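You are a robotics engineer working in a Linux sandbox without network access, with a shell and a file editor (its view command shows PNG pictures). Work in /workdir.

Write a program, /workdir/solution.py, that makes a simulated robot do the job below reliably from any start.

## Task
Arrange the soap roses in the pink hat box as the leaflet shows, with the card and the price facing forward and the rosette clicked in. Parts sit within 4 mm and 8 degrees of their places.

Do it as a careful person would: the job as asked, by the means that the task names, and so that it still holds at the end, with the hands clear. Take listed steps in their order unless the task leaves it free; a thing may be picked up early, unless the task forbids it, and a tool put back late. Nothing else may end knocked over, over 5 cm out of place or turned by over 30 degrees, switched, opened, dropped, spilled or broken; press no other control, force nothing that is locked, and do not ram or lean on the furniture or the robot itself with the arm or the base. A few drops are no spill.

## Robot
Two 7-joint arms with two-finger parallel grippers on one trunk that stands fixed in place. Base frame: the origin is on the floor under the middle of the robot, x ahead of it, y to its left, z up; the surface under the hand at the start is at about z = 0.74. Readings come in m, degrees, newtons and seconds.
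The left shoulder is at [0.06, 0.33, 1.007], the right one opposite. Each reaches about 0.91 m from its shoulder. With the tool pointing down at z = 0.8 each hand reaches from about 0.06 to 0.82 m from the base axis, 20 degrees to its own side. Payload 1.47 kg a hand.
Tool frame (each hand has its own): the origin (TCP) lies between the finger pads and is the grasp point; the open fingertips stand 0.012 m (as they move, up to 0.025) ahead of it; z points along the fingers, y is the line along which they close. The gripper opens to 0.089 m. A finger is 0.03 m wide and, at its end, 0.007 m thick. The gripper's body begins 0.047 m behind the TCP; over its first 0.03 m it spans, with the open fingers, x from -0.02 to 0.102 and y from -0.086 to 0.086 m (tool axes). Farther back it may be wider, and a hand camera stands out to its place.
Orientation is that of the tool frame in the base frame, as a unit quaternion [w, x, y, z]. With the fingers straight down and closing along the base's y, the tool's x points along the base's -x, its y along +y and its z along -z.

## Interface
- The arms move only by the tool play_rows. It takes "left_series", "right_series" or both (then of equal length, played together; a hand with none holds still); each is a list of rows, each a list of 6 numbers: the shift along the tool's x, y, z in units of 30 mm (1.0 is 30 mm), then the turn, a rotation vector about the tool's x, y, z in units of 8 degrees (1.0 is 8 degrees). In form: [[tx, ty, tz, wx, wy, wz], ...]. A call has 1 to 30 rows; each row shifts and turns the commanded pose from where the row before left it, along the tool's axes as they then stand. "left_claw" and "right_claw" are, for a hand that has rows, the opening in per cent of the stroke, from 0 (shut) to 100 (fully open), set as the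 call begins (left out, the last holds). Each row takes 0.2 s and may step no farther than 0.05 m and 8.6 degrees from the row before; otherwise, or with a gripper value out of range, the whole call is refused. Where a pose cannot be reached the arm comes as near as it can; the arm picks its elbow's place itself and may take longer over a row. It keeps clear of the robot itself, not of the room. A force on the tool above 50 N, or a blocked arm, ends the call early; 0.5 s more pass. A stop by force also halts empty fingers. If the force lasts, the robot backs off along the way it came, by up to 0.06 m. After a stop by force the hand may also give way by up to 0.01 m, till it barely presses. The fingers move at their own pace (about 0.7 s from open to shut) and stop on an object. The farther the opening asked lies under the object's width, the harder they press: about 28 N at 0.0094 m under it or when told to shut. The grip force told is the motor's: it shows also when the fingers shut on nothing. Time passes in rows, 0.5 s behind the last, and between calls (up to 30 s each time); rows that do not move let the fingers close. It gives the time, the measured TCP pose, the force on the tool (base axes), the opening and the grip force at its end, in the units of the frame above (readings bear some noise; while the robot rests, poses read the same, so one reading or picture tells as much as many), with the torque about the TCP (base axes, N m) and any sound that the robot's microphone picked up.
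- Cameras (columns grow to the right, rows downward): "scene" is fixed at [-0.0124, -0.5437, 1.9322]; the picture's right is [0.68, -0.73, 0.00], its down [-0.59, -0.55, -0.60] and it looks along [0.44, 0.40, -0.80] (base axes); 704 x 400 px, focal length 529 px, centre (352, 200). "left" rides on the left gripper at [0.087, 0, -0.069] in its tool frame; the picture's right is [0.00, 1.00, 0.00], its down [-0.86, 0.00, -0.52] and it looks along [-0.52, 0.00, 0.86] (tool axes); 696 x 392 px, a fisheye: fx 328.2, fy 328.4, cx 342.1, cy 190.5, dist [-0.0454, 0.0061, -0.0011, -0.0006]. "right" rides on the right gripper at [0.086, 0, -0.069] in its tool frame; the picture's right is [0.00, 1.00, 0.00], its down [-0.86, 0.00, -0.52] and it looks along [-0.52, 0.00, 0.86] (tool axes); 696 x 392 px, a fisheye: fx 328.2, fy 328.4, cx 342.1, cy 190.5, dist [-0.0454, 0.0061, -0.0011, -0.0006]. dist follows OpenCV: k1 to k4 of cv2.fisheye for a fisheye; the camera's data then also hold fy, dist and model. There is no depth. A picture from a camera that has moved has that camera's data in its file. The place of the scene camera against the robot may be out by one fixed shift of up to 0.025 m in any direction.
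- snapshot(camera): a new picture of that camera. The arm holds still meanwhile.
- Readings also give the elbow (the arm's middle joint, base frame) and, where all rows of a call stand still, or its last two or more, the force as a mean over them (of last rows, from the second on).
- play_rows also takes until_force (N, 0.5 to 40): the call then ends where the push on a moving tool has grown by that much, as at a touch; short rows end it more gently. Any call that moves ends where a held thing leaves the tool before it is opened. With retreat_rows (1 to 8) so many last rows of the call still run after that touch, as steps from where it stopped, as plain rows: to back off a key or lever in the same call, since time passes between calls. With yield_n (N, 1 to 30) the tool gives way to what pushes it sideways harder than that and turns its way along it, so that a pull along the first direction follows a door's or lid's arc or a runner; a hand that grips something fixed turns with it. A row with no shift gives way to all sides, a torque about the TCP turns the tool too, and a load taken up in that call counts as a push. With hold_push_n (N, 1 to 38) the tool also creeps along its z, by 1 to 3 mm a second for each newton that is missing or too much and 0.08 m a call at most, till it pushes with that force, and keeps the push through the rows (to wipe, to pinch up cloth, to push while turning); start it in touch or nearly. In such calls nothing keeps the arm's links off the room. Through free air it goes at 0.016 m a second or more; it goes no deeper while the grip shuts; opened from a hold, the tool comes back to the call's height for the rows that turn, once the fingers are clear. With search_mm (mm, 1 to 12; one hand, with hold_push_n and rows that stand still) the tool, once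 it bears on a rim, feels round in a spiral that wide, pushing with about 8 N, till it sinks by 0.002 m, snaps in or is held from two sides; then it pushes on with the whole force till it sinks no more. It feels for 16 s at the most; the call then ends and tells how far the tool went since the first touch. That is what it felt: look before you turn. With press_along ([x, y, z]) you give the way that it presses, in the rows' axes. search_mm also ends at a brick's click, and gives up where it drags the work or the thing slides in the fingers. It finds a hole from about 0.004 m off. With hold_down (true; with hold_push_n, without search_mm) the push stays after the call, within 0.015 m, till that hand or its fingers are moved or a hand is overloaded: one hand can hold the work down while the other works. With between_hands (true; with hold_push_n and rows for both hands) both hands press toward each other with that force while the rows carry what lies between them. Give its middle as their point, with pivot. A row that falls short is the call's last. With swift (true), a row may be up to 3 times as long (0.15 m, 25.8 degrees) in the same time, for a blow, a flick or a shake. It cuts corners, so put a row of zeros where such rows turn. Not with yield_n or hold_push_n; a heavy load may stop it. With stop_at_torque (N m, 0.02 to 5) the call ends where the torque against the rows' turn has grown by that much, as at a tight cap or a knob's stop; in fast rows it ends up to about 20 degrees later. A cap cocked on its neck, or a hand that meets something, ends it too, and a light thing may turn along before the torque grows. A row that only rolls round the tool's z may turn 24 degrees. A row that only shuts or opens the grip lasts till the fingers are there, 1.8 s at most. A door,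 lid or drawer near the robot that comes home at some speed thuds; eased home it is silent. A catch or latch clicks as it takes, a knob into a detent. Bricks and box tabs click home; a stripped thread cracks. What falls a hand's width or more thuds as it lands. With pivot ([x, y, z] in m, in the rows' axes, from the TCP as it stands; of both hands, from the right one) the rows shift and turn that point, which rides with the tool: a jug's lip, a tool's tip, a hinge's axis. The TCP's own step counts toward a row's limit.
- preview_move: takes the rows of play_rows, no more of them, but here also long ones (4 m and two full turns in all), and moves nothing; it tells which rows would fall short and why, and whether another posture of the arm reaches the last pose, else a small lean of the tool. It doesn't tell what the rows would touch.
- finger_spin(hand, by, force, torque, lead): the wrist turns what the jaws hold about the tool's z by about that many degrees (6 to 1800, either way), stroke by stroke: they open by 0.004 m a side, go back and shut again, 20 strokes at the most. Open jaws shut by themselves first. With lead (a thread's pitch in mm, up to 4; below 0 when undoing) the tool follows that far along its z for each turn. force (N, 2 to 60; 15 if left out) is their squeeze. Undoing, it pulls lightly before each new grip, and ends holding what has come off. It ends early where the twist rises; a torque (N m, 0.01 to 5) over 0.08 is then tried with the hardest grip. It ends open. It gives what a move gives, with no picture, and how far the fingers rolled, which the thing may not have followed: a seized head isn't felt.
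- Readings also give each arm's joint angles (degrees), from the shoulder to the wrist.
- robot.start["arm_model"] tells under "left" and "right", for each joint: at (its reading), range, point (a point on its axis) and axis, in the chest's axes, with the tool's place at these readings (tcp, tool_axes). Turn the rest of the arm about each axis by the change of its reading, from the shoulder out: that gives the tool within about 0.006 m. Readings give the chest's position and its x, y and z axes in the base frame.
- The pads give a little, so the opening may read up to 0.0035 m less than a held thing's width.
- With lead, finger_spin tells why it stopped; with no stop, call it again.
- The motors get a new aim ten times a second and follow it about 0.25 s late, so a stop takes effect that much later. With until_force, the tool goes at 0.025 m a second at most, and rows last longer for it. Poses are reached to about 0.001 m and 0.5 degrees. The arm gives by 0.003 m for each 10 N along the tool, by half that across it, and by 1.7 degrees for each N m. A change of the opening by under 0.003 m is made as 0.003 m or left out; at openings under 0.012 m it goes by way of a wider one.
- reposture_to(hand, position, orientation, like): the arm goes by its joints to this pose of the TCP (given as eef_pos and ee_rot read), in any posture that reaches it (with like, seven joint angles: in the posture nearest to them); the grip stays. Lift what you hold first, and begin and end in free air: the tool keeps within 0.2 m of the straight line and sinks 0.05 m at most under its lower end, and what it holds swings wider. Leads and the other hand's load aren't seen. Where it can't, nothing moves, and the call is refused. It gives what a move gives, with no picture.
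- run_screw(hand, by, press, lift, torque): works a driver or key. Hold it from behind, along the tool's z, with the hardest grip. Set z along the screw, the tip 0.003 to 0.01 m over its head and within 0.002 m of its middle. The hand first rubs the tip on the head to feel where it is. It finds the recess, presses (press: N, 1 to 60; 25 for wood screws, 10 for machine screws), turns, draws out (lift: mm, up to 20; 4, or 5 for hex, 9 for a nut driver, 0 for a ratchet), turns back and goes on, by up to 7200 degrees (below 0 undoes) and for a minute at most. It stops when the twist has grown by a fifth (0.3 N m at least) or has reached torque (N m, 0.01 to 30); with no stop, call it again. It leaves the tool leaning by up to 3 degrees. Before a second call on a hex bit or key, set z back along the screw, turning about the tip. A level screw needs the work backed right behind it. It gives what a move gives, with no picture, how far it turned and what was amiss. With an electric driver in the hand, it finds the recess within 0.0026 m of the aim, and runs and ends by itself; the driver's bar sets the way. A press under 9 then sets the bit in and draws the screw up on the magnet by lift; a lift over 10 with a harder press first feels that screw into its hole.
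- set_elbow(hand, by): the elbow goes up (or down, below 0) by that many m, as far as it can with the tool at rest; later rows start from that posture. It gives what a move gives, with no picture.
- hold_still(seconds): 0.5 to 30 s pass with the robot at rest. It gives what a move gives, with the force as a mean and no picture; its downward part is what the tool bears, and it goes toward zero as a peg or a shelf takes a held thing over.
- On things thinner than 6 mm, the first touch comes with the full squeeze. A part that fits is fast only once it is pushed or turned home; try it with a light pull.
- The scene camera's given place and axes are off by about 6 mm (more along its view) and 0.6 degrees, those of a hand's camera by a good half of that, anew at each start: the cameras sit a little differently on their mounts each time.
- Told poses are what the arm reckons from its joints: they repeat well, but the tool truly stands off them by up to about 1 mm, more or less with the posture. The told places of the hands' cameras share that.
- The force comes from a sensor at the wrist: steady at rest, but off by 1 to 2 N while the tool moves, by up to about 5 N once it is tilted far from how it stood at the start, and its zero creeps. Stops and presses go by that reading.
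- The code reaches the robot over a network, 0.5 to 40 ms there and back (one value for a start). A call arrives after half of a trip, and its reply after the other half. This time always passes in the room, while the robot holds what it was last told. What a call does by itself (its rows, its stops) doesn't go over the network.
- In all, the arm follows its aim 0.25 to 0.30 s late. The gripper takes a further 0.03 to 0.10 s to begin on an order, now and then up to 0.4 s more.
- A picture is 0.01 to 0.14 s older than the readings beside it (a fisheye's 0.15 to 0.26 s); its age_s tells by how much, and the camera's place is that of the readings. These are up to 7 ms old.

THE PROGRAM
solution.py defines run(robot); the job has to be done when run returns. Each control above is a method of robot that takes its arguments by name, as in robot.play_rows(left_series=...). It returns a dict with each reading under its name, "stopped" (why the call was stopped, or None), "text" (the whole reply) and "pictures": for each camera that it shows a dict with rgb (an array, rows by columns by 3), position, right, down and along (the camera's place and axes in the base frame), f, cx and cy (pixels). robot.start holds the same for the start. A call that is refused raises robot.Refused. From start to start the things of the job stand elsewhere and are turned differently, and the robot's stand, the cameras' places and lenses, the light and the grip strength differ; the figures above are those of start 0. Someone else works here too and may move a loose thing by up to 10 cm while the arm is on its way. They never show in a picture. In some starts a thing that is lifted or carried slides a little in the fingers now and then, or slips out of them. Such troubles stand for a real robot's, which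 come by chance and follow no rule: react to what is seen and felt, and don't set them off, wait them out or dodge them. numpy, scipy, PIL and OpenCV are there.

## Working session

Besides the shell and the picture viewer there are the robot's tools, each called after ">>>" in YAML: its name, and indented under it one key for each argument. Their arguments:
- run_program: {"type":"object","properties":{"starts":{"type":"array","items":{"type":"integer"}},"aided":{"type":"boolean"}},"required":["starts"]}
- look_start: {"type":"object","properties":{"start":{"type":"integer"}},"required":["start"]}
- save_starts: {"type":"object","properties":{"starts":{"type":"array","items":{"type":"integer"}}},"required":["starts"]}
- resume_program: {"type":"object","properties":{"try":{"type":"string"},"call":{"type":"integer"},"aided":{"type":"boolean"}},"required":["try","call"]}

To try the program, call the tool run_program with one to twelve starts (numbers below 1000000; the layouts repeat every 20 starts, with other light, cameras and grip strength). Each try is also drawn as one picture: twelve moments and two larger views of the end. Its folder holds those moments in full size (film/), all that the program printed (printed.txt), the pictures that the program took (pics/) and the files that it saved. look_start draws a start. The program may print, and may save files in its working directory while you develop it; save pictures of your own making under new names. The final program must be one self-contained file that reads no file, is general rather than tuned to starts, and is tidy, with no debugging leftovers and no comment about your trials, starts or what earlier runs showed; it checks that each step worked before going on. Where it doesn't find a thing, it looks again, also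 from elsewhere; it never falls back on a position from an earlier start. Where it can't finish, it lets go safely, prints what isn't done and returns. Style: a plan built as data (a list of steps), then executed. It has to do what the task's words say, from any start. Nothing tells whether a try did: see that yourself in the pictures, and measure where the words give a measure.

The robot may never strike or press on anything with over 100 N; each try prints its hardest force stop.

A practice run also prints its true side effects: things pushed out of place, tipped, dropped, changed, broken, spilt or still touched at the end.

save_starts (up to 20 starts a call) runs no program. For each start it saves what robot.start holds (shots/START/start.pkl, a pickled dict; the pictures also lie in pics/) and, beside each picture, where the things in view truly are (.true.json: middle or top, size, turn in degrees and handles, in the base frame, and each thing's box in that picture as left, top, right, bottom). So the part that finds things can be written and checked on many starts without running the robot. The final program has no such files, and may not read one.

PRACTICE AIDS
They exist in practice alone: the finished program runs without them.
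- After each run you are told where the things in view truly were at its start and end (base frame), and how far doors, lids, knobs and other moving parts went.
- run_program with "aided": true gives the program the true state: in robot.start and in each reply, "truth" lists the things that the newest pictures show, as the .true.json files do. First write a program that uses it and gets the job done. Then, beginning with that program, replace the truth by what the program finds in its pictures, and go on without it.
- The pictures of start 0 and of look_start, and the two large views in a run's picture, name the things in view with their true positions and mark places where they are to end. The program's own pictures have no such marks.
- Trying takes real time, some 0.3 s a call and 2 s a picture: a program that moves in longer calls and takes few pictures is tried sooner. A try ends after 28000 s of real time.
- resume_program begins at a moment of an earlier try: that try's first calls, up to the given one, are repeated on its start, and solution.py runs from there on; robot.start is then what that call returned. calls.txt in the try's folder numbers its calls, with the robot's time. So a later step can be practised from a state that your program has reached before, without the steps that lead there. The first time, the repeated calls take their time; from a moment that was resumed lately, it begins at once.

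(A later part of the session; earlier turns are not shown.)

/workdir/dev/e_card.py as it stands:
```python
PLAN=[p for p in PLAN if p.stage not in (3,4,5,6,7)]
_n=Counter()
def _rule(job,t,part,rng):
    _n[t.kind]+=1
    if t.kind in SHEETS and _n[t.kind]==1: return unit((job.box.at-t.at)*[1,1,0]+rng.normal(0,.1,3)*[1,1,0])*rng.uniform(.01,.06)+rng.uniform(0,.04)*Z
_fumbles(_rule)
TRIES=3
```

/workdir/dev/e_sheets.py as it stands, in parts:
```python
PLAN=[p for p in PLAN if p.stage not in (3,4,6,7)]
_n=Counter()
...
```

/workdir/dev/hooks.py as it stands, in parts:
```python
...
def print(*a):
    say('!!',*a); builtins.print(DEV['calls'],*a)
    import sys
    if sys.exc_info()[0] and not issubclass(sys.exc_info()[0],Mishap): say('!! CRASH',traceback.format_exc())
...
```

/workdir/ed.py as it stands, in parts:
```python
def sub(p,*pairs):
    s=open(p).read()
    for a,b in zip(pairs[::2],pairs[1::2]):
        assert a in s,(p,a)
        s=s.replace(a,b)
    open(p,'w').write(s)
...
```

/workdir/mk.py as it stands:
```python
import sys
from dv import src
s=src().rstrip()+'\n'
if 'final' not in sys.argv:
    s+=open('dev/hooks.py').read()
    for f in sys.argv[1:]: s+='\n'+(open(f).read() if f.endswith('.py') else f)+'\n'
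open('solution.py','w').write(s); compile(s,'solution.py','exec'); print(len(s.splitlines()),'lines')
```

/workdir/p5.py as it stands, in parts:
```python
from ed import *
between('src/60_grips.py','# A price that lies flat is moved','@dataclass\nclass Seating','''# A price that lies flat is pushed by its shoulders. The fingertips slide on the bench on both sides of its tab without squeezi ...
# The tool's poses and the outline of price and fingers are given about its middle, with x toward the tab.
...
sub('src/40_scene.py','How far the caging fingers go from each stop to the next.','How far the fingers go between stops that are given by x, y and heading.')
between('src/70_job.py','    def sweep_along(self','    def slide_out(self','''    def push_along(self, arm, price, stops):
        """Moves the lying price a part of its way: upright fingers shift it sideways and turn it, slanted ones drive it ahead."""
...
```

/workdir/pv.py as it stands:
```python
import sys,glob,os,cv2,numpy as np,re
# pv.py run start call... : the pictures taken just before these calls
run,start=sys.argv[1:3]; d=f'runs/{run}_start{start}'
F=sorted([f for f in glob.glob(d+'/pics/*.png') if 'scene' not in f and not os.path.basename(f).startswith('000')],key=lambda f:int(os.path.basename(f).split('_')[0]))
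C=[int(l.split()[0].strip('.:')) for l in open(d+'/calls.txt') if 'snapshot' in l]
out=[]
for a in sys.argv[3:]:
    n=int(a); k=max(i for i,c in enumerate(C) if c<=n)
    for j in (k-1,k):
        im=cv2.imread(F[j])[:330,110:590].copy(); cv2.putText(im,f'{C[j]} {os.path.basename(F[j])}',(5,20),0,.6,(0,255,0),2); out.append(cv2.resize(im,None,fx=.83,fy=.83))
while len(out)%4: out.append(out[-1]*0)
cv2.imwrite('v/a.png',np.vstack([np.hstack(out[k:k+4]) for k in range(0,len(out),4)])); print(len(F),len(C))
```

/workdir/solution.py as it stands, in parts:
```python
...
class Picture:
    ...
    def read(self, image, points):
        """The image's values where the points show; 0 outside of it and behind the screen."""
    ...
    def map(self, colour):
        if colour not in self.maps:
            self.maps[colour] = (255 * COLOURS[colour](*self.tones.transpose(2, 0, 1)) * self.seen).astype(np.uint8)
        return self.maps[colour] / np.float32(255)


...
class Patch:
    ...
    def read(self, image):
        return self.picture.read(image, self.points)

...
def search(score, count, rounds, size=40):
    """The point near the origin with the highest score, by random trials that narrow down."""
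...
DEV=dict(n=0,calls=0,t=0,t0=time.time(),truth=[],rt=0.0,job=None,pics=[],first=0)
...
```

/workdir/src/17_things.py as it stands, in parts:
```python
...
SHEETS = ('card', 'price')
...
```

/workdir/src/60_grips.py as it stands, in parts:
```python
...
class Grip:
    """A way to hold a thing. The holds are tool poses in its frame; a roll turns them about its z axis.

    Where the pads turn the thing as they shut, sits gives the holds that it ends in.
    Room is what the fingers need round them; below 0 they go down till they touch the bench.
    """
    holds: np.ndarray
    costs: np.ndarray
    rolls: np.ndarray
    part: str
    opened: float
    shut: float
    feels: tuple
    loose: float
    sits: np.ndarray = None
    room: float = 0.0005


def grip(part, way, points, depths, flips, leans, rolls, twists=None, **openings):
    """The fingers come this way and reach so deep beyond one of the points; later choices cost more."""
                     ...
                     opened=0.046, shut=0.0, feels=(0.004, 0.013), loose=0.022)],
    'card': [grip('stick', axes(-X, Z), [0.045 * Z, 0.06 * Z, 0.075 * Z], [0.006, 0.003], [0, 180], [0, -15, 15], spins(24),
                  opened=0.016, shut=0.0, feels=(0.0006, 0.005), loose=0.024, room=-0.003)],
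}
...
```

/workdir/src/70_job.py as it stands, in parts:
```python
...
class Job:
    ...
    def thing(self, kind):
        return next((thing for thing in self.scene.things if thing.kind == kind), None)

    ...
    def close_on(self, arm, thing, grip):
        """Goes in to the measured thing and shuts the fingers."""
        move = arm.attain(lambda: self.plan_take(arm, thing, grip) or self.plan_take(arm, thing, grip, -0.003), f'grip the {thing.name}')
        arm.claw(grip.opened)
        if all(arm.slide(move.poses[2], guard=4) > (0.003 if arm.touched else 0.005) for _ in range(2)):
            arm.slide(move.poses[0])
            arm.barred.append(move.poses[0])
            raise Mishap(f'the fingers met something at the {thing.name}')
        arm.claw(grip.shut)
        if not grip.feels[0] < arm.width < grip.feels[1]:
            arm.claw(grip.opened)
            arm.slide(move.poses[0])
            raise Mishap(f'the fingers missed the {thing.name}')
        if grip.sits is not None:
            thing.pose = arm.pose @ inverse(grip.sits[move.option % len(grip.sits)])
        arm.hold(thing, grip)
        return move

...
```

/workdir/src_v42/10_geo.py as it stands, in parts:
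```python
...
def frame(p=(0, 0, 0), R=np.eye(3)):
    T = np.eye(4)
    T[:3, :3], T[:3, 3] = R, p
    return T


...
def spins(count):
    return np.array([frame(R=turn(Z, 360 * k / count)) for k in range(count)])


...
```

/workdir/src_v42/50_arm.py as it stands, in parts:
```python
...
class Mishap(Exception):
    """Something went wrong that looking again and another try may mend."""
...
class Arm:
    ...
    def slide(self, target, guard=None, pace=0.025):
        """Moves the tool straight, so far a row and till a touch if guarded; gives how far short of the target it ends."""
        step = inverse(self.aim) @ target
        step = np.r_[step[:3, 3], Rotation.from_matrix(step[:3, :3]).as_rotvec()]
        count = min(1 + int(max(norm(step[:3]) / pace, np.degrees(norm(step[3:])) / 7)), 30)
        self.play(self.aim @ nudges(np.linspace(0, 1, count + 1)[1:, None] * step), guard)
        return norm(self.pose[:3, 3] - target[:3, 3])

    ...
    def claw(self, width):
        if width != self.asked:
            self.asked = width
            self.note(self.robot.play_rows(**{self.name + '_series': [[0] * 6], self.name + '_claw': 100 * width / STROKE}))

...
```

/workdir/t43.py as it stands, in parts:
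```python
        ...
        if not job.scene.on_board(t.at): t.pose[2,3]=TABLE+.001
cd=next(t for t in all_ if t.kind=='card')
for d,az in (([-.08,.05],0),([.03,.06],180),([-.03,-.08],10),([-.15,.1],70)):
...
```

View /workdir/v/a.png

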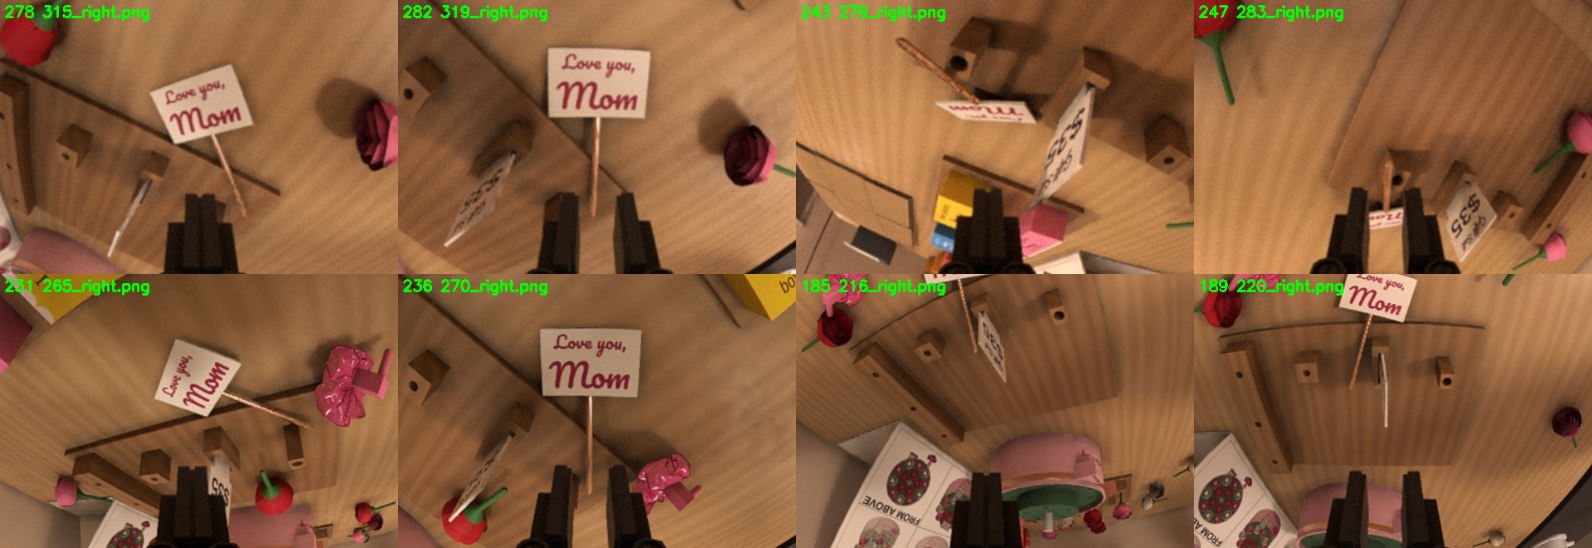

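```bash
cd /workdir; cat > e1_.py <<'EOF'
from ed import *
sub('src/70_job.py',"""        if all(arm.slide(move.poses[2], guard=4) > (0.003 if arm.touched else 0.005) for _ in range(2)):
""","""        early = 0.012 if grip.room < 0 else 0.003
        if all(arm.slide(move.poses[2], guard=4) > (early if arm.touched else 0.005) for _ in range(2)):
""")
sub('src/60_grips.py',"""[0.045 * Z, 0.06 * Z, 0.075 * Z], [0.006, 0.003], [0, 180], [0, -15, 15], spins(24),
""","""[0.06 * Z, 0.075 * Z, 0.045 * Z], [0.004], [0, 180], [0, -15, 15], spins(24), [0],
""","room=-0.003)","room=-0.004)")
sub('dev/e_card.py',"(3,4,5,6,7)","(3,4,6,7)","t.kind in SHEETS","t.kind=='card'","TRIES=3","TRIES=4")
EOF
python e1_.py && rm e1_.py; python mk.py dev/e_card.py "DEV['keep']=1"
```

```text
2332 lines
```

>>> run_program:
  starts: [139,140,142,143]
  aided: true

```text
start 139: the program ran to its end; ended at 859 s after 615 calls; force stops 0; side effects: none; picture: runs/044_start139/film.png
truly, at the start (base frame, m): pink hat box middle [0.618, 0.05, 0.781], turned -92.0 degrees; green foam riser middle [0.558, -0.157, 0.777], turned -93.0 degrees; pink soap rose middle [0.8, -0.232, 0.759], turned 74.0 degrees; cream soap rose middle [0.383, 0.022, 0.759], turned 79.0 degrees; pink soap rose middle [0.789, 0.326, 0.759], turned 104.0 degrees; cream soap rose middle [0.705, 0.45, 0.759], turned -147.0 degrees; pink soap rose middle [0.42, 0.399, 0.759], turned -176.0 degrees; cream soap rose middle [0.632, 0.274, 0.789], turned -90.0 degrees; pink soap rose middle [0.701, 0.342, 0.789], turned -90.0 degrees; cream soap rose middle [0.632, 0.207, 0.789], turned -90.0 degrees; pink soap rose middle [0.407, -0.394, 0.759], turned 119.0 degrees; cream soap rose middle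 [0.594, 0.434, 0.759], turned 145.0 degrees; red soap rose middle [0.268, 0.122, 0.759], turned -111.0 degrees; red soap rose middle [0.512, 0.416, 0.759], turned 132.0 degrees; red soap rose middle [0.566, 0.208, 0.789], turned -90.0 degrees; red soap rose middle [0.418, 0.133, 0.759], turned 13.0 degrees
truly, at the end (base frame, m): pink hat box middle [0.617, 0.05, 0.781], turned -92.0 degrees; green foam riser middle [0.624, 0.049, 0.839], turned -92.0 degrees; pink soap rose middle [0.8, -0.232, 0.759], turned 74.0 degrees; cream soap rose middle [0.383, 0.022, 0.759], turned 79.0 degrees; pink soap rose middle [0.789, 0.326, 0.759], turned 104.0 degrees; cream soap rose middle [0.705, 0.45, 0.759], turned -147.0 degrees; pink soap rose middle [0.42, 0.399, 0.759], turned -176.0 degrees; cream soap rose middle [0.632, 0.274, 0.789], turned -90.0 degrees; pink soap rose middle [0.701, 0.342, 0.789], turned -90.0 degrees; cream soap rose middle [0.632, 0.207, 0.789], turned -90.0 degrees; pink soap rose middle [0.407, -0.394, 0.759], turned 119.0 degrees; cream soap rose middle [0.594, 0.434, 0.759], turned 145.0 degrees; red soap rose middle [0.268, 0.122, 0.759], turned -111.0 degrees; red soap rose middle [0.512, 0.416, 0.759], turned 132.0 degrees; red soap rose middle [0.566, 0.208, 0.789], turned -90.0 degrees; red soap rose middle [0.418, 0.133, 0.759], turned 13.0 degrees
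209 card in the tube: the card slipped out of the fingers
308 card in the tube: the fingers missed the card
411 card in the tube: the fingers missed the card
516 card in the tube: the fingers missed the card
615 not done: card in the tube
615 end: sim 859 s, real 815 s, of it robot 654 s, 348 MB

start 140: the program ran to its end; ended at 879 s after 642 calls; force stops 0; side effects: none; picture: runs/044_start140/film.png
truly, at the start (base frame, m): pink hat box middle [0.616, 0.036, 0.781], turned -81.0 degrees; green foam riser middle [0.38, -0.041, 0.769], turned 19.0 degrees; pink soap rose middle [0.456, -0.395, 0.759], turned -27.0 degrees; cream soap rose middle [0.332, 0.179, 0.759], turned -52.0 degrees; pink soap rose middle [0.784, 0.373, 0.759], turned 36.0 degrees; cream soap rose middle [0.393, 0.387, 0.759], turned 89.0 degrees; pink soap rose middle [0.496, 0.207, 0.789], turned -91.0 degrees; cream soap rose middle [0.582, 0.447, 0.759], turned -171.0 degrees; pink soap rose middle [0.7, 0.337, 0.789], turned -91.0 degrees; cream soap rose middle [0.628, 0.203, 0.789], turned -91.0 degrees; pink soap rose middle [0.321, -0.188, 0.759], turned 44.0 degrees; cream soap rose middle [0.407, 0.305, 0.756], turned 159.0 degrees; red soap rose middle [0.564, 0.273, 0.789], turned -91.0 degrees; red soap rose middle [0.564, 0.339, 0.789], turned -91.0 degrees; red soap rose middle [0.563, 0.205, 0.789], turned -91.0 degrees; red soap rose middle [0.683, 0.446, 0.759], turned 169.0 degrees
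truly, at the end (base frame, m): pink hat box middle [0.616, 0.036, 0.781], turned -81.0 degrees; green foam riser middle [0.622, 0.037, 0.839], turned 63.0 degrees; pink soap rose middle [0.456, -0.395, 0.759], turned -27.0 degrees; cream soap rose middle [0.332, 0.179, 0.759], turned -52.0 degrees; pink soap rose middle [0.784, 0.373, 0.759], turned 36.0 degrees; cream soap rose middle [0.393, 0.387, 0.759], turned 89.0 degrees; pink soap rose middle [0.496, 0.207, 0.789], turned -91.0 degrees; cream soap rose middle [0.582, 0.447, 0.759], turned -171.0 degrees; pink soap rose middle [0.7, 0.337, 0.789], turned -91.0 degrees; cream soap rose middle [0.628, 0.203, 0.789], turned -91.0 degrees; pink soap rose middle [0.321, -0.188, 0.759], turned 44.0 degrees; cream soap rose middle [0.407, 0.305, 0.756], turned 159.0 degrees; red soap rose middle [0.564, 0.273, 0.789], turned -91.0 degrees; red soap rose middle [0.564, 0.339, 0.789], turned -91.0 degrees; red soap rose middle [0.563, 0.205, 0.789], turned -91.0 degrees; red soap rose middle [0.683, 0.446, 0.759], turned 169.0 degrees
188 card in the tube: the card slipped out of the fingers
302 card in the tube: the fingers missed the card
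417 card in the tube: the fingers missed the card
533 card in the tube: the fingers missed the card
642 not done: card in the tube
642 end: sim 879 s, real 818 s, of it robot 642 s, 361 MB

start 142: the program ran to its end; ended at 840 s after 589 calls; force stops 0; side effects: none; picture: runs/044_start142/film.png
truly, at the start (base frame, m): pink hat box middle [0.603, -0.021, 0.781], turned -87.0 degrees; green foam riser middle [0.319, -0.168, 0.769], turned 101.0 degrees; pink soap rose middle [0.701, -0.198, 0.789], turned -90.0 degrees; cream soap rose middle [0.588, 0.411, 0.759], turned 72.0 degrees; pink soap rose middle [0.557, 0.377, 0.756], turned 42.0 degrees; cream soap rose middle [0.38, 0.373, 0.753], turned -71.0 degrees; pink soap rose middle [0.375, 0.154, 0.759], turned -24.0 degrees; cream soap rose middle [0.632, 0.224, 0.789], turned -90.0 degrees; pink soap rose middle [0.369, 0.259, 0.759], turned 133.0 degrees; cream soap rose middle [0.632, 0.157, 0.789], turned -90.0 degrees; pink soap rose middle [0.78, -0.284, 0.759], turned 47.0 degrees; cream soap rose middle [0.687, 0.392, 0.759], turned 31.0 degrees; red soap rose middle [0.566, 0.225, 0.789], turned -90.0 degrees; red soap rose middle [0.388, -0.013, 0.759], turned 106.0 degrees; red soap rose middle [0.566, 0.158, 0.789], turned -90.0 degrees; red soap rose middle [0.789, 0.305, 0.759], turned -89.0 degrees
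truly, at the end (base frame, m): pink hat box middle [0.603, -0.021, 0.781], turned -87.0 degrees; green foam riser middle [0.609, -0.02, 0.839], turned 130.0 degrees; pink soap rose middle [0.701, -0.197, 0.789], turned -90.0 degrees; cream soap rose middle [0.588, 0.411, 0.759], turned 72.0 degrees; pink soap rose middle [0.557, 0.377, 0.756], turned 42.0 degrees; cream soap rose middle [0.38, 0.373, 0.753], turned -71.0 degrees; pink soap rose middle [0.375, 0.154, 0.759], turned -24.0 degrees; cream soap rose middle [0.632, 0.224, 0.789], turned -90.0 degrees; pink soap rose middle [0.369, 0.259, 0.759], turned 133.0 degrees; cream soap rose middle [0.632, 0.157, 0.789], turned -90.0 degrees; pink soap rose middle [0.78, -0.284, 0.759], turned 47.0 degrees; cream soap rose middle [0.687, 0.392, 0.759], turned 31.0 degrees; red soap rose middle [0.566, 0.225, 0.789], turned -90.0 degrees; red soap rose middle [0.388, -0.013, 0.759], turned 106.0 degrees; red soap rose middle [0.566, 0.158, 0.789], turned -90.0 degrees; red soap rose middle [0.789, 0.305, 0.759], turned -89.0 degrees
189 card in the tube: the card slipped out of the fingers
294 card in the tube: the fingers missed the card
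387 card in the tube: it is not in sight
485 card in the tube: it is not in sight
589 not done: card in the tube
589 end: sim 840 s, real 769 s, of it robot 608 s, 348 MB

start 143: the program ran to its end; ended at 463 s after 353 calls; force stops 0; side effects: none; picture: runs/044_start143/film.png
truly, at the start (base frame, m): pink hat box middle [0.63, 0.039, 0.781], turned -79.0 degrees; green foam riser middle [0.568, -0.173, 0.777], turned -90.0 degrees; pink soap rose middle [0.553, -0.37, 0.759], turned -38.0 degrees; cream soap rose middle [0.499, 0.275, 0.789], turned -90.0 degrees; pink soap rose middle [0.699, 0.274, 0.789], turned -90.0 degrees; cream soap rose middle [0.374, 0.376, 0.759], turned 117.0 degrees; pink soap rose middle [0.379, 0.15, 0.759], turned -86.0 degrees; cream soap rose middle [0.791, 0.387, 0.759], turned 81.0 degrees; pink soap rose middle [0.639, 0.466, 0.759], turned 102.0 degrees; cream soap rose middle [0.632, 0.207, 0.789], turned -90.0 degrees; pink soap rose middle [0.443, -0.389, 0.759], turned -54.0 degrees; cream soap rose middle [0.633, 0.342, 0.789], turned -90.0 degrees; red soap rose middle [0.566, 0.275, 0.789], turned -90.0 degrees; red soap rose middle [0.508, 0.422, 0.759], turned 81.0 degrees; red soap rose middle [0.415, 0.015, 0.759], turned 55.0 degrees; red soap rose middle [0.701, 0.208, 0.789], turned -90.0 degrees
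truly, at the end (base frame, m): pink hat box middle [0.63, 0.04, 0.781], turned -79.0 degrees; green foam riser middle [0.636, 0.04, 0.839], turned -79.0 degrees; pink soap rose middle [0.553, -0.37, 0.759], turned -38.0 degrees; cream soap rose middle [0.499, 0.275, 0.789], turned -90.0 degrees; pink soap rose middle [0.699, 0.274, 0.789], turned -90.0 degrees; cream soap rose middle [0.374, 0.376, 0.759], turned 117.0 degrees; pink soap rose middle [0.379, 0.15, 0.759], turned -86.0 degrees; cream soap rose middle [0.791, 0.387, 0.759], turned 81.0 degrees; pink soap rose middle [0.639, 0.466, 0.759], turned 102.0 degrees; cream soap rose middle [0.632, 0.207, 0.789], turned -90.0 degrees; pink soap rose middle [0.443, -0.389, 0.759], turned -54.0 degrees; cream soap rose middle [0.633, 0.342, 0.789], turned -90.0 degrees; red soap rose middle [0.566, 0.275, 0.789], turned -90.0 degrees; red soap rose middle [0.508, 0.422, 0.759], turned 81.0 degrees; red soap rose middle [0.415, 0.015, 0.759], turned 55.0 degrees; red soap rose middle [0.701, 0.208, 0.789], turned -90.0 degrees
186 card in the tube: the card slipped out of the fingers
353 end: sim 463 s, real 420 s, of it robot 378 s, 312 MB
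```

```bash
cd /workdir; for s in 139 140 142 143; do echo "== $s"; awk '/DROP/{f=1} f' runs/044_start$s/log.txt | grep -E "DROP|PLAN card|!!|^   (card)|claw|fit .*line|fit .*white|slide|shows|feel" | sed 's/true-est.*//' | cut -c1-190 | head -19; done; python pv.py 044 139 306 ; cp v/a.png v/c1.png;  python pv.py 044 140 300; cp v/a.png v/c2.png; python pv.py 044 142 292; cp v/a.png v/c3.png;  python pv.py 044 143 353; cp v/a.png v/c4.png; python -c "
import cv2,numpy as np
I=[cv2.imread('v/c%d.png'%k)[:274,:796] for k in (1,2,3,4)]; print([i.shape for i in I])
cv2.imwrite('v/a.png',np.vstack([np.hstack(I[:2]),np.hstack(I[2:])]))"
```

```text
== 139
[207 276s 245r] DROP card [ 0.5978 -0.2177  0.9201]
[209 278s 246r] !! card in the tube: the card slipped out of the fingers
   card [ 0.531 -0.334  0.745] 0.38 
[291 366s 349r] PLAN card  [0. 0.] (array([ 0.5311, -0.334 ,  0.7453]), 'lying', 'right', 'stick', 0.016, np.float64(2.9))
[303 406s 374r]   fit fit_0303_6.jpg line at [ 0.5316 -0.3335  0.7446] moved [-0.6  0.7 -0. ] [-0.2  1.4  1.7] match [[0.99, 0.99, 0.99], [0.76, 0.91, 0.91]] 
[305 410s 377r]   slide right 4 to [ 0.4907 -0.2933  0.7715] short 3.8 ang 0.2
[308 414s 379r] !! card in the tube: the fingers missed the card
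   card [ 0.533 -0.334  0.744] 0.41 
[393 508s 484r] PLAN card  [0. 0.] (array([ 0.5328, -0.3342,  0.7438]), 'lying', 'right', 'stick', 0.016, np.float64(8.3))
[406 544s 506r]   fit fit_0406_7.jpg line at [ 0.5321 -0.3335  0.7444] moved [0.5 0.1 1. ] [-0.5  2.7 -1. ] match [[0.99, 0.99, 0.99], [0.86, 0.9, 0.9]] 
[408 548s 509r]   slide right 4 to [ 0.4902 -0.2948  0.7718] short 3.3 ang 0.4
[411 552s 511r] !! card in the tube: the fingers missed the card
   card [ 0.532 -0.335  0.743] 0.32 
[498 658s 634r] PLAN card  [0. 0.] (array([ 0.532 , -0.3349,  0.7426]), 'lying', 'right', 'stick', 0.016, np.float64(12.2))
[511 699s 659r]   fit fit_0511_8.jpg line at [ 0.5317 -0.3342  0.7444] moved [1.7 0.3 0.8] [-0.3  1.6 -1.7] match [[0.99, 0.99, 0.99], [0.77, 0.9, 0.94]] 
[513 704s 662r]   slide right 4 to [ 0.4893 -0.2958  0.7716] short 4.0 ang 0.2
[516 707s 665r] !! card in the tube: the fingers missed the card
   card [ 0.533 -0.334  0.744] 0.28 
[615 859s 815r] !! not done: card in the tube
== 140
[186 235s 197r] DROP card [ 0.6237 -0.2286  0.9195]
[188 237s 198r] !! card in the tube: the card slipped out of the fingers
   card [ 0.537 -0.321  0.748] 0.55 
[285 346s 311r] PLAN card  [0. 0.] (array([ 0.5375, -0.3213,  0.748 ]), 'lying', 'right', 'stick', 0.016, np.float64(3.4))
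[297 379s 333r]   fit fit_0297_5.jpg line at [ 0.5377 -0.3212  0.7477] moved [-0.3  0.2  0.1] [-0.4  0.4  0.5] match [[0.95, 0.99, 0.97], [0.87, 0.84, 0.85]] 
[299 383s 336r]   slide right 4 to [ 0.5491 -0.2677  0.7795] short 8.6 ang 0.3
[302 386s 338r] !! card in the tube: the fingers missed the card
   card [ 0.537 -0.325  0.747] 0.41 
[400 503s 470r] PLAN card  [0. 0.] (array([ 0.5373, -0.3248,  0.7472]), 'lying', 'right', 'stick', 0.016, np.float64(8.2))
[412 544s 495r]   fit fit_0412_6.jpg line at [ 0.5379 -0.325   0.7475] moved [0.3 0.6 0. ] [-0.2  1.1  0.6] match [[0.97, 0.99, 0.97], [0.89, 0.87, 0.88]] 
[414 549s 498r]   slide right 4 to [ 0.5532 -0.2513  0.7814] short 8.9 ang 0.4
[417 552s 500r] !! card in the tube: the fingers missed the card
   card [ 0.538 -0.326  0.747] 0.33 
[515 667s 634r] PLAN card  [0. 0.] (array([ 0.5376, -0.3261,  0.7467]), 'lying', 'right', 'stick', 0.016, np.float64(11.4))
[528 712s 662r]   fit fit_0528_7.jpg line at [ 0.538  -0.3259  0.7474] moved [0.7 0.3 0.4] [-0.4  1.6 -0.4] match [[0.97, 0.98, 0.95], [0.87, 0.78, 0.84]] 
[530 717s 665r]   slide right 4 to [ 0.5467 -0.2713  0.7782] short 8.1 ang 0.3
[533 720s 668r] !! card in the tube: the fingers missed the card
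   card [ 0.537 -0.326  0.747] 0.24 
[642 879s 818r] !! not done: card in the tube
== 142
[187 248s 205r] DROP card [ 0.6128 -0.2807  0.9193]
[189 250s 207r] !! card in the tube: the card slipped out of the fingers
   card [ 0.553 -0.399  0.744] 0.57 
[278 354s 317r] PLAN card  [0. 0.] (array([ 0.553 , -0.3987,  0.7444]), 'lying', 'right', 'stick', 0.016, np.float64(3.2))
[289 388s 336r]   fit fit_0289_5.jpg line at [ 0.5528 -0.3993  0.7442] moved [-0.2 -0.5 -0.3] [-0.5  0.7 -0.9] match [[0.99, 0.99, 0.99], [0.82, 0.85, 0.95]] 
[291 392s 339r]   slide right 4 to [ 0.5121 -0.3599  0.7726] short 2.5 ang 0.1
[294 397s 342r] !! card in the tube: the fingers missed the card
[387 506s 473r] !! card in the tube: it is not in sight
[485 657s 615r] !! card in the tube: it is not in sight
   card [ 0.558 -0.399  0.746] 0.25 
[589 840s 769r] !! not done: card in the tube
[589 840s 769r] !! end: sim 840 s, real 769 s, of it robot 608 s, 348 MB
== 143
[184 236s 201r] DROP card [ 0.6169 -0.2284  0.9205]
[186 238s 203r] !! card in the tube: the card slipped out of the fingers
   card [ 0.539 -0.292  0.764] 0.45 
[276 338s 303r] PLAN card  [0. 0.] (array([ 0.5394, -0.2925,  0.7644]), 'lying', 'right', 'stick', 0.016, np.float64(2.2))
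[288 365s 321r]   fit fit_0288_5.jpg line at [ 0.5388 -0.2931  0.7602] moved [-3.5  0.5 -2.4] [0.4 3.1 0. ] match [[0.96, 0.98, 0.98], [0.76, 0.72, 0.8]] 
[291 369s 324r]   claw right 0.0 0.004
[303 386s 342r]   fit fit_0303_6.jpg line at [ 0.39   -0.0775  0.9427] moved [ 0.1 -0.7 -4. ] [0.2 3.1 0.2] match [[0.98, 0.98], [0.57, 0.59]] 
[303 386s 342r]   fit fit_0303_7.jpg line at [ 0.3901 -0.0776  0.9426] moved [-0.1 -0.1  0.1] [ 0.4  0.2 -0.1] match [[0.98, 0.98], [0.58, 0.57]] 
[309 395s 352r]   claw left 0.0 0.002
[331 427s 384r]   fit fit_0331_8.jpg line at [0.6378 0.0441 1.0361] moved [-0.8  2.7 -1. ] [-0.2 -1.2 -0. ] match [[0.84, 0.89], [0.73, 0.89]] 
[333 435s 393r]   slide left 6.0 to [0.6379 0.0398 0.9759] short 0.7 ang 0.4
[334 439s 399r]   slide left 5.0 to [0.6379 0.0398 0.9579] short 6.3 ang 0.4
[335 441s 404r]   slide left 7 to [0.6387 0.0396 0.9578] short 4.8 ang 0.2
[335 441s 404r]   feel True f [-0.4  0.2  4.2] h 1.7
[345 454s 414r]   fit fit_0345_9.jpg white at [0.6414 0.0411 0.9377] moved [-4.6 -1.1 -2.2] [-0.6  4.4 -0.4] match [[0.86, 0.89]] 
[345 454s 415r]   shows card 2 True [0.6367 0.0412 0.9355]
[353 463s 420r] !! end: sim 463 s, real 420 s, of it robot 378 s, 312 MB
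145 145
154 154
148 148
77 77
[(274, 796, 3), (274, 796, 3), (274, 796, 3), (274, 796, 3)]
```

View /workdir/v/a.png

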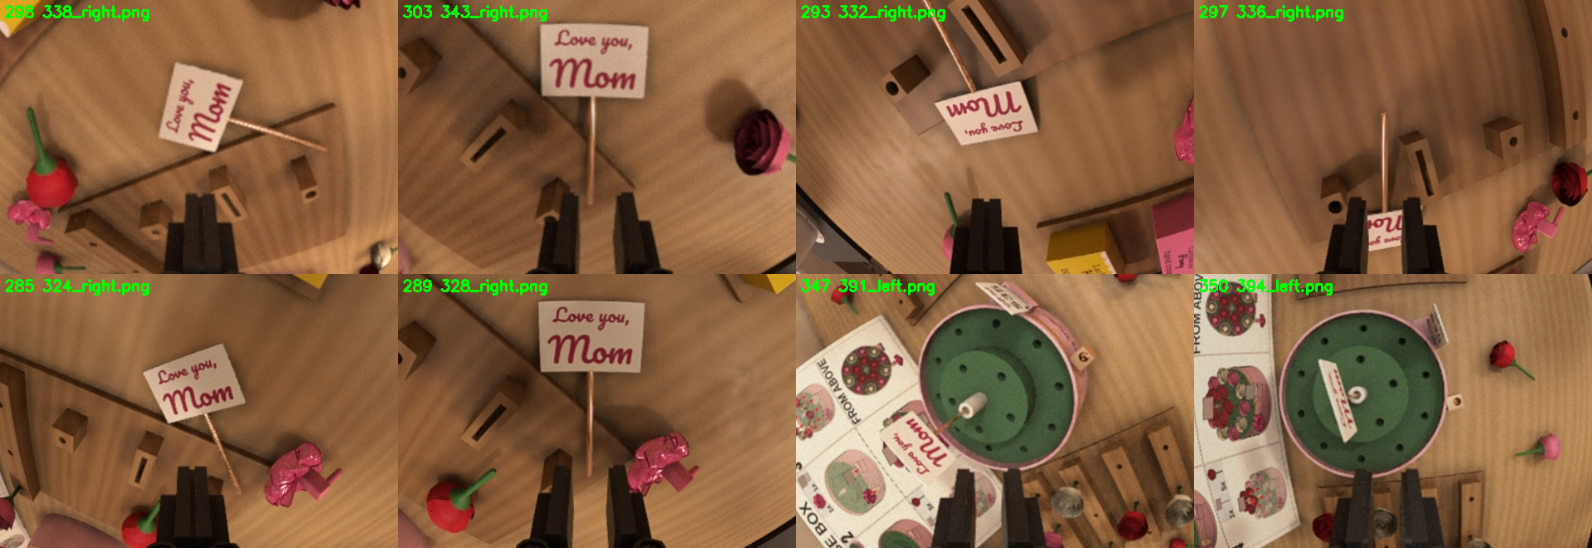

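```bash
cd /workdir; cat > e1_.py <<'EOF'
from ed import *
sub('src/70_job.py',"""            raise Mishap(f'the fingers met something at the {thing.name}')
        arm.claw(grip.shut)
""","""            raise Mishap(f'the fingers met something at the {thing.name}')
        if grip.room < 0 and arm.touched:
            arm.slide(arm.pose @ frame(0.002 * Z))
        arm.claw(grip.shut)
""")
sub('src/60_grips.py',"below 0 they go down till they touch the bench.","below 0 they go down to the bench and press on it lightly as they shut.")
sub('dev/e_card.py',"TRIES=4","TRIES=3")
EOF
python e1_.py && rm e1_.py; python mk.py dev/e_card.py "DEV['keep']=1"
```

```text
2334 lines
```

>>> run_program:
  starts: [139,142]
  aided: true

```text
start 139: the program ran to its end; ended at 621 s after 447 calls; force stops 0; side effects: none; picture: runs/045_start139/film.png
truly, at the start (base frame, m): pink hat box middle [0.618, 0.05, 0.781], turned -92.0 degrees; green foam riser middle [0.558, -0.157, 0.777], turned -93.0 degrees; pink soap rose middle [0.8, -0.232, 0.759], turned 74.0 degrees; cream soap rose middle [0.383, 0.022, 0.759], turned 79.0 degrees; pink soap rose middle [0.789, 0.326, 0.759], turned 104.0 degrees; cream soap rose middle [0.705, 0.45, 0.759], turned -147.0 degrees; pink soap rose middle [0.42, 0.399, 0.759], turned -176.0 degrees; cream soap rose middle [0.632, 0.274, 0.789], turned -90.0 degrees; pink soap rose middle [0.701, 0.342, 0.789], turned -90.0 degrees; cream soap rose middle [0.632, 0.207, 0.789], turned -90.0 degrees; pink soap rose middle [0.407, -0.394, 0.759], turned 119.0 degrees; cream soap rose middle [0.594, 0.434, 0.759], turned 145.0 degrees; red soap rose middle [0.268, 0.122, 0.759], turned -111.0 degrees; red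 soap rose middle [0.512, 0.416, 0.759], turned 132.0 degrees; red soap rose middle [0.566, 0.208, 0.789], turned -90.0 degrees; red soap rose middle [0.418, 0.133, 0.759], turned 13.0 degrees
truly, at the end (base frame, m): pink hat box middle [0.618, 0.05, 0.781], turned -92.0 degrees; green foam riser middle [0.624, 0.049, 0.839], turned -92.0 degrees; pink soap rose middle [0.8, -0.232, 0.759], turned 74.0 degrees; cream soap rose middle [0.383, 0.022, 0.759], turned 79.0 degrees; pink soap rose middle [0.789, 0.326, 0.759], turned 104.0 degrees; cream soap rose middle [0.705, 0.45, 0.759], turned -147.0 degrees; pink soap rose middle [0.42, 0.399, 0.759], turned -176.0 degrees; cream soap rose middle [0.632, 0.274, 0.789], turned -90.0 degrees; pink soap rose middle [0.701, 0.342, 0.789], turned -90.0 degrees; cream soap rose middle [0.632, 0.207, 0.789], turned -90.0 degrees; pink soap rose middle [0.407, -0.394, 0.759], turned 119.0 degrees; cream soap rose middle [0.594, 0.434, 0.759], turned 145.0 degrees; red soap rose middle [0.268, 0.122, 0.759], turned -111.0 degrees; red soap rose middle [0.512, 0.416, 0.759], turned 132.0 degrees; red soap rose middle [0.566, 0.208, 0.789], turned -90.0 degrees; red soap rose middle [0.418, 0.133, 0.759], turned 13.0 degrees
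181 card in the tube: the card slipped out of the fingers
263 card in the tube: no hand can bring it there
348 card in the tube: no hand can bring it there
447 not done: card in the tube
447 end: sim 621 s, real 618 s, of it robot 517 s, 334 MB

start 142: the program ran to its end; ended at 488 s after 357 calls; force stops 0; side effects: none; picture: runs/045_start142/film.png
truly, at the start (base frame, m): pink hat box middle [0.603, -0.021, 0.781], turned -87.0 degrees; green foam riser middle [0.319, -0.168, 0.769], turned 101.0 degrees; pink soap rose middle [0.701, -0.198, 0.789], turned -90.0 degrees; cream soap rose middle [0.588, 0.411, 0.759], turned 72.0 degrees; pink soap rose middle [0.557, 0.377, 0.756], turned 42.0 degrees; cream soap rose middle [0.38, 0.373, 0.753], turned -71.0 degrees; pink soap rose middle [0.375, 0.154, 0.759], turned -24.0 degrees; cream soap rose middle [0.632, 0.224, 0.789], turned -90.0 degrees; pink soap rose middle [0.369, 0.259, 0.759], turned 133.0 degrees; cream soap rose middle [0.632, 0.157, 0.789], turned -90.0 degrees; pink soap rose middle [0.78, -0.284, 0.759], turned 47.0 degrees; cream soap rose middle [0.687, 0.392, 0.759], turned 31.0 degrees; red soap rose middle [0.566, 0.225, 0.789], turned -90.0 degrees; red soap rose middle [0.388, -0.013, 0.759], turned 106.0 degrees; red soap rose middle [0.566, 0.158, 0.789], turned -90.0 degrees; red soap rose middle [0.789, 0.305, 0.759], turned -89.0 degrees
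truly, at the end (base frame, m): pink hat box middle [0.602, -0.021, 0.781], turned -87.0 degrees; green foam riser middle [0.609, -0.02, 0.839], turned 130.0 degrees; pink soap rose middle [0.702, -0.197, 0.789], turned -90.0 degrees; cream soap rose middle [0.588, 0.411, 0.759], turned 72.0 degrees; pink soap rose middle [0.557, 0.377, 0.756], turned 42.0 degrees; cream soap rose middle [0.38, 0.373, 0.753], turned -71.0 degrees; pink soap rose middle [0.375, 0.154, 0.759], turned -24.0 degrees; cream soap rose middle [0.632, 0.224, 0.789], turned -90.0 degrees; pink soap rose middle [0.369, 0.259, 0.759], turned 133.0 degrees; cream soap rose middle [0.632, 0.157, 0.789], turned -90.0 degrees; pink soap rose middle [0.78, -0.284, 0.759], turned 47.0 degrees; cream soap rose middle [0.687, 0.392, 0.759], turned 31.0 degrees; red soap rose middle [0.566, 0.225, 0.789], turned -90.0 degrees; red soap rose middle [0.388, -0.013, 0.759], turned 106.0 degrees; red soap rose middle [0.566, 0.158, 0.789], turned -90.0 degrees; red soap rose middle [0.789, 0.305, 0.759], turned -89.0 degrees
189 card in the tube: the card slipped out of the fingers
357 end: sim 488 s, real 487 s, of it robot 441 s, 324 MB
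```

```bash
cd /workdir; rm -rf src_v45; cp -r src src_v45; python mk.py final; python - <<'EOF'
import ast,re,sys
s=open('solution.py').read(); t=ast.parse(s)
names=[n.name for n in ast.walk(t) if isinstance(n,(ast.FunctionDef,ast.ClassDef))]
for n in t.body:
    if isinstance(n,ast.Assign):
        names+=[x.id for tt in n.targets for x in ast.walk(tt) if isinstance(x,ast.Name)]
    if isinstance(n,(ast.Import,ast.ImportFrom)): names+=[(a.asname or a.name) for a in n.names]
print('unused:',[n for n in set(names) if len(re.findall(r'\b'+re.escape(n)+r'\b',s))<2])
cols=re.findall(r"^    '(\w+)': lambda l",s,re.M); print('unused colours',[c for c in cols if s.count("'%s'"%c)<2])
print('longest',max(map(len,s.split('\n')))); print([l for l in s.split('\n') if re.search(r'open\(|DEV|truth|start \d|pickle|import ',l)])
EOF
sed -n 1,200p solution.py
```

```text
2202 lines
unused: ['run', 'KEY_TOP']
unused colours []
longest 150
['import itertools', 'from collections import Counter', 'from contextlib import contextmanager, suppress', 'from copy import copy', 'from dataclasses import dataclass, replace', 'from functools import cache, cached_property', 'import cv2', 'import numpy as np', 'from numpy.linalg import inv as inverse', 'from scipy import ndimage', 'from scipy.optimize import least_squares', 'from scipy.spatial.distance import cdist', 'from scipy.spatial.transform import Rotation']
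import itertools
from collections import Counter
from contextlib import contextmanager, suppress
from copy import copy
from dataclasses import dataclass, replace
from functools import cache, cached_property

import cv2
import numpy as np
from numpy.linalg import inv as inverse
from scipy import ndimage
from scipy.optimize import least_squares
from scipy.spatial.distance import cdist
from scipy.spatial.transform import Rotation

X, Y, Z = np.eye(3)


# ---------------------------------------------------------------- geometry

def norm(v):
    return np.linalg.norm(v, axis=-1)


def unit(v):
    v = np.asarray(v, float)
    return v / (norm(v)[..., None] + 1e-12)


def heading(degrees):
    a = np.radians(degrees)
    return np.stack([np.cos(a), np.sin(a), np.zeros_like(a)], -1)


def azimuth(v):
    return np.degrees(np.arctan2(v[..., 1], v[..., 0]))


def wrap(degrees, period=360):
    return (degrees + period / 2) % period - period / 2


def angle(a, b):
    return np.degrees(np.arccos(np.clip((unit(a) * unit(b)).sum(-1), -1, 1)))


def turn(axis, degrees):
    return Rotation.from_rotvec(unit(axis) * np.radians(degrees)).as_matrix()


def axes(z, x):
    """The rotation with this z axis whose x axis is nearest to the given one."""
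    z = unit(z)
    x = unit(x - z * (z @ x))
    return np.column_stack([x, np.cross(z, x), z])


def frame(p=(0, 0, 0), R=np.eye(3)):
    T = np.eye(4)
    T[:3, :3], T[:3, 3] = R, p
    return T


def carry(T, points):
    """Points given in the frame T (or in each of many frames), in the outer frame."""
    points = np.asarray(points, float)
    if T.ndim == 2:
        return points @ T[:3, :3].T + T[:3, 3]
    return points @ np.swapaxes(T[:, :3, :3], 1, 2) + T[:, None, :3, 3]


def shifted(T, by):
    T = T.copy()
    T[..., :3, 3] += by
    return T


def nudged(T, x):
    """T shifted by x[:3] and turned by the rotation vector x[3:], both in its own axes."""
    return T @ frame(x[:3], Rotation.from_rotvec(x[3:6]).as_matrix())


def apart(A, B):
    """The angle in degrees between two frames, or between each of many."""
    return np.degrees(np.arccos(np.clip(((A[..., :3, :3] * B[..., :3, :3]).sum((-1, -2)) - 1) / 2, -1, 1)))


def spins(count):
    return np.array([frame(R=turn(Z, 360 * k / count)) for k in range(count)])


def ring(radius, count, z=0.0, first=0.0):
    return radius * heading(first + np.arange(count) * 360 / count) + z * Z


def sphere(count):
    """Directions spread evenly all round."""
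    z = np.linspace(-1, 1, count + 2)[1:-1]
    return np.sqrt(1 - z ** 2)[:, None] * heading(137.508 * np.arange(count)) + z[:, None] * Z


def grid(*ranges):
    return np.array(list(itertools.product(*ranges)), float)


class Kinematics:
    """Forward and inverse kinematics of one arm, for many poses at once."""

    def __init__(self, model, chest):
        self.at = np.radians(model['at'])
        self.low, self.high = np.radians(model['range']).T + np.radians([[8], [-8]])
        self.low[3], self.high[3], self.low[5] = np.radians([24, 150, -50])
        self.points = np.array(model['point']) + chest
        self.axes = unit(model['axis'])
        self.cross = np.array([np.cross(np.eye(3), a) for a in self.axes])
        tool_axes = Rotation.from_matrix(np.array(model['tool_axes']).T).as_matrix()
        self.tool = frame(np.array(model['tcp']) + chest, tool_axes)
        self.shoulder = self.points[0]

    def forward(self, q):
        """The tool's poses, the joints' axes and a point on each of them."""
        n = len(q)
        T = np.tile(np.eye(4), (n, 1, 1))
        R, t = T[:, :3, :3], T[:, :3, 3]
        directions, points = np.empty((n, 7, 3)), np.empty((n, 7, 3))
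        for j, K in enumerate(self.cross):
            directions[:, j], points[:, j] = R @ self.axes[j], R @ self.points[j] + t
            a = (q[:, j] - self.at[j])[:, None, None]
            R = R @ (np.eye(3) + np.sin(a) * K + (1 - np.cos(a)) * (K @ K))
            t = points[:, j] - R @ self.points[j]
        T[:, :3, :3], T[:, :3, 3] = R, t
        return T @ self.tool, directions, points

    def follow(self, poses, q, swing=None, steps=20):
        """Joint angles for the poses, reached from q, and which of them are reached."""
        for step in range(steps):
            T, directions, points = self.forward(q)
            spin = Rotation.from_matrix(poses[:, :3, :3] @ np.swapaxes(T[:, :3, :3], 1, 2))
            error = np.c_[poses[:, :3, 3] - T[:, :3, 3], 0.25 * spin.as_rotvec()]
            J = np.concatenate([np.cross(directions, T[:, None, :3, 3] - points), 0.25 * directions], 2)
            pull = np.zeros_like(q)
            if swing is not None and step < steps - 10:
                pull[:, 2] = 0.5 * (swing - q[:, 2])
            ease = np.where((q <= self.low) | (q >= self.high), 0.05, 1.0) * [1, 1, 0.5, 1, 1, 1, 1]
            Jw = J * ease[:, :, None]
            rest = error - np.einsum('nji,nj->ni', J, pull)
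            move = Jw @ np.linalg.solve(np.swapaxes(J, 1, 2) @ Jw + 2e-5 * np.eye(6), rest[:, :, None])
            move = move[:, :, 0] + pull
            move /= np.maximum(1, np.abs(move).max(1, keepdims=True) / 0.4)
            q = np.clip(q + move, self.low, self.high)
        return q, norm(error) < 0.001

    def solve(self, poses):
        """Joint angles for the poses, with the elbow as high as may be, and which are reached."""
        poses = np.asarray(poses).reshape(-1, 4, 4)
        best, done = np.zeros((len(poses), 7)), np.zeros(len(poses), bool)
        wrist = poses[:, :3, 3] - 0.25 * poses[:, :3, 2] - self.shoulder
        for swing in np.radians([0, 35, -35]):
            todo = np.flatnonzero(~done & (norm(wrist) < 0.76))
            if not len(todo):
                break
            q = np.tile(np.radians([0.0, 10, 0, 95, 0, 85, 0]), (len(todo), 1))
            q[:, 0] = -np.sign(self.shoulder[1]) * np.radians(azimuth(wrist[todo]))
            T, directions, _ = self.forward(q)
            E = np.swapaxes(T[:, :3, :3], 1, 2) @ poses[todo, :3, :3]
            twist = np.arctan2(E[:, 1, 0] - E[:, 0, 1], E[:, 0, 0] + E[:, 1, 1])
            q[:, 6] = twist * np.sign((directions[:, 6] * T[:, :3, 2]).sum(1))
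            best[todo], done[todo] = self.follow(poses[todo], q, swing, 32)
        return best, done


# ---------------------------------------------------------------- the things' measures (m)

TABLE, RACKS = 0.74, 0.034

# The box's frame: origin in the middle of the foam's top, x to the box's front, z up.
FOAM = TABLE + 0.070
BOX_RADIUS, RIM = 0.0985, 0.012
OUTER_HOLES = ring(0.0775, 10)
KEY_TOP = 0.010
SOCKET = np.array([0.1048, -0.0397, 0.006])
POCKET = np.array([0.1000, 0.0467, 0.006])
POCKET_TOP = POCKET + grid([-0.003, 0.003], [-0.01, 0, 0.01, 0.016], [0])

# The riser's frame: origin in the middle of its top, x to one of its holes.
RISER_RADIUS, RISER_HEIGHT, TUBE = 0.0515, 0.028, 0.030
INNER_HOLES = ring(0.037, 5)

STROKE = 0.089
CAMERA = frame([0.0865, 0, -0.069], axes([-0.517, 0, 0.856], Y))


def reach(width):
    """How far the fingertips stand ahead of the TCP at this opening."""
    return np.sqrt(0.055 ** 2 - (width / 2 - 0.009) ** 2) - 0.030


def finger_blocks(width):
    """Both fingers as blocks in the tool frame, each given by its ranges in x, y and z."""
    pad, tip = width / 2, reach(width)
```

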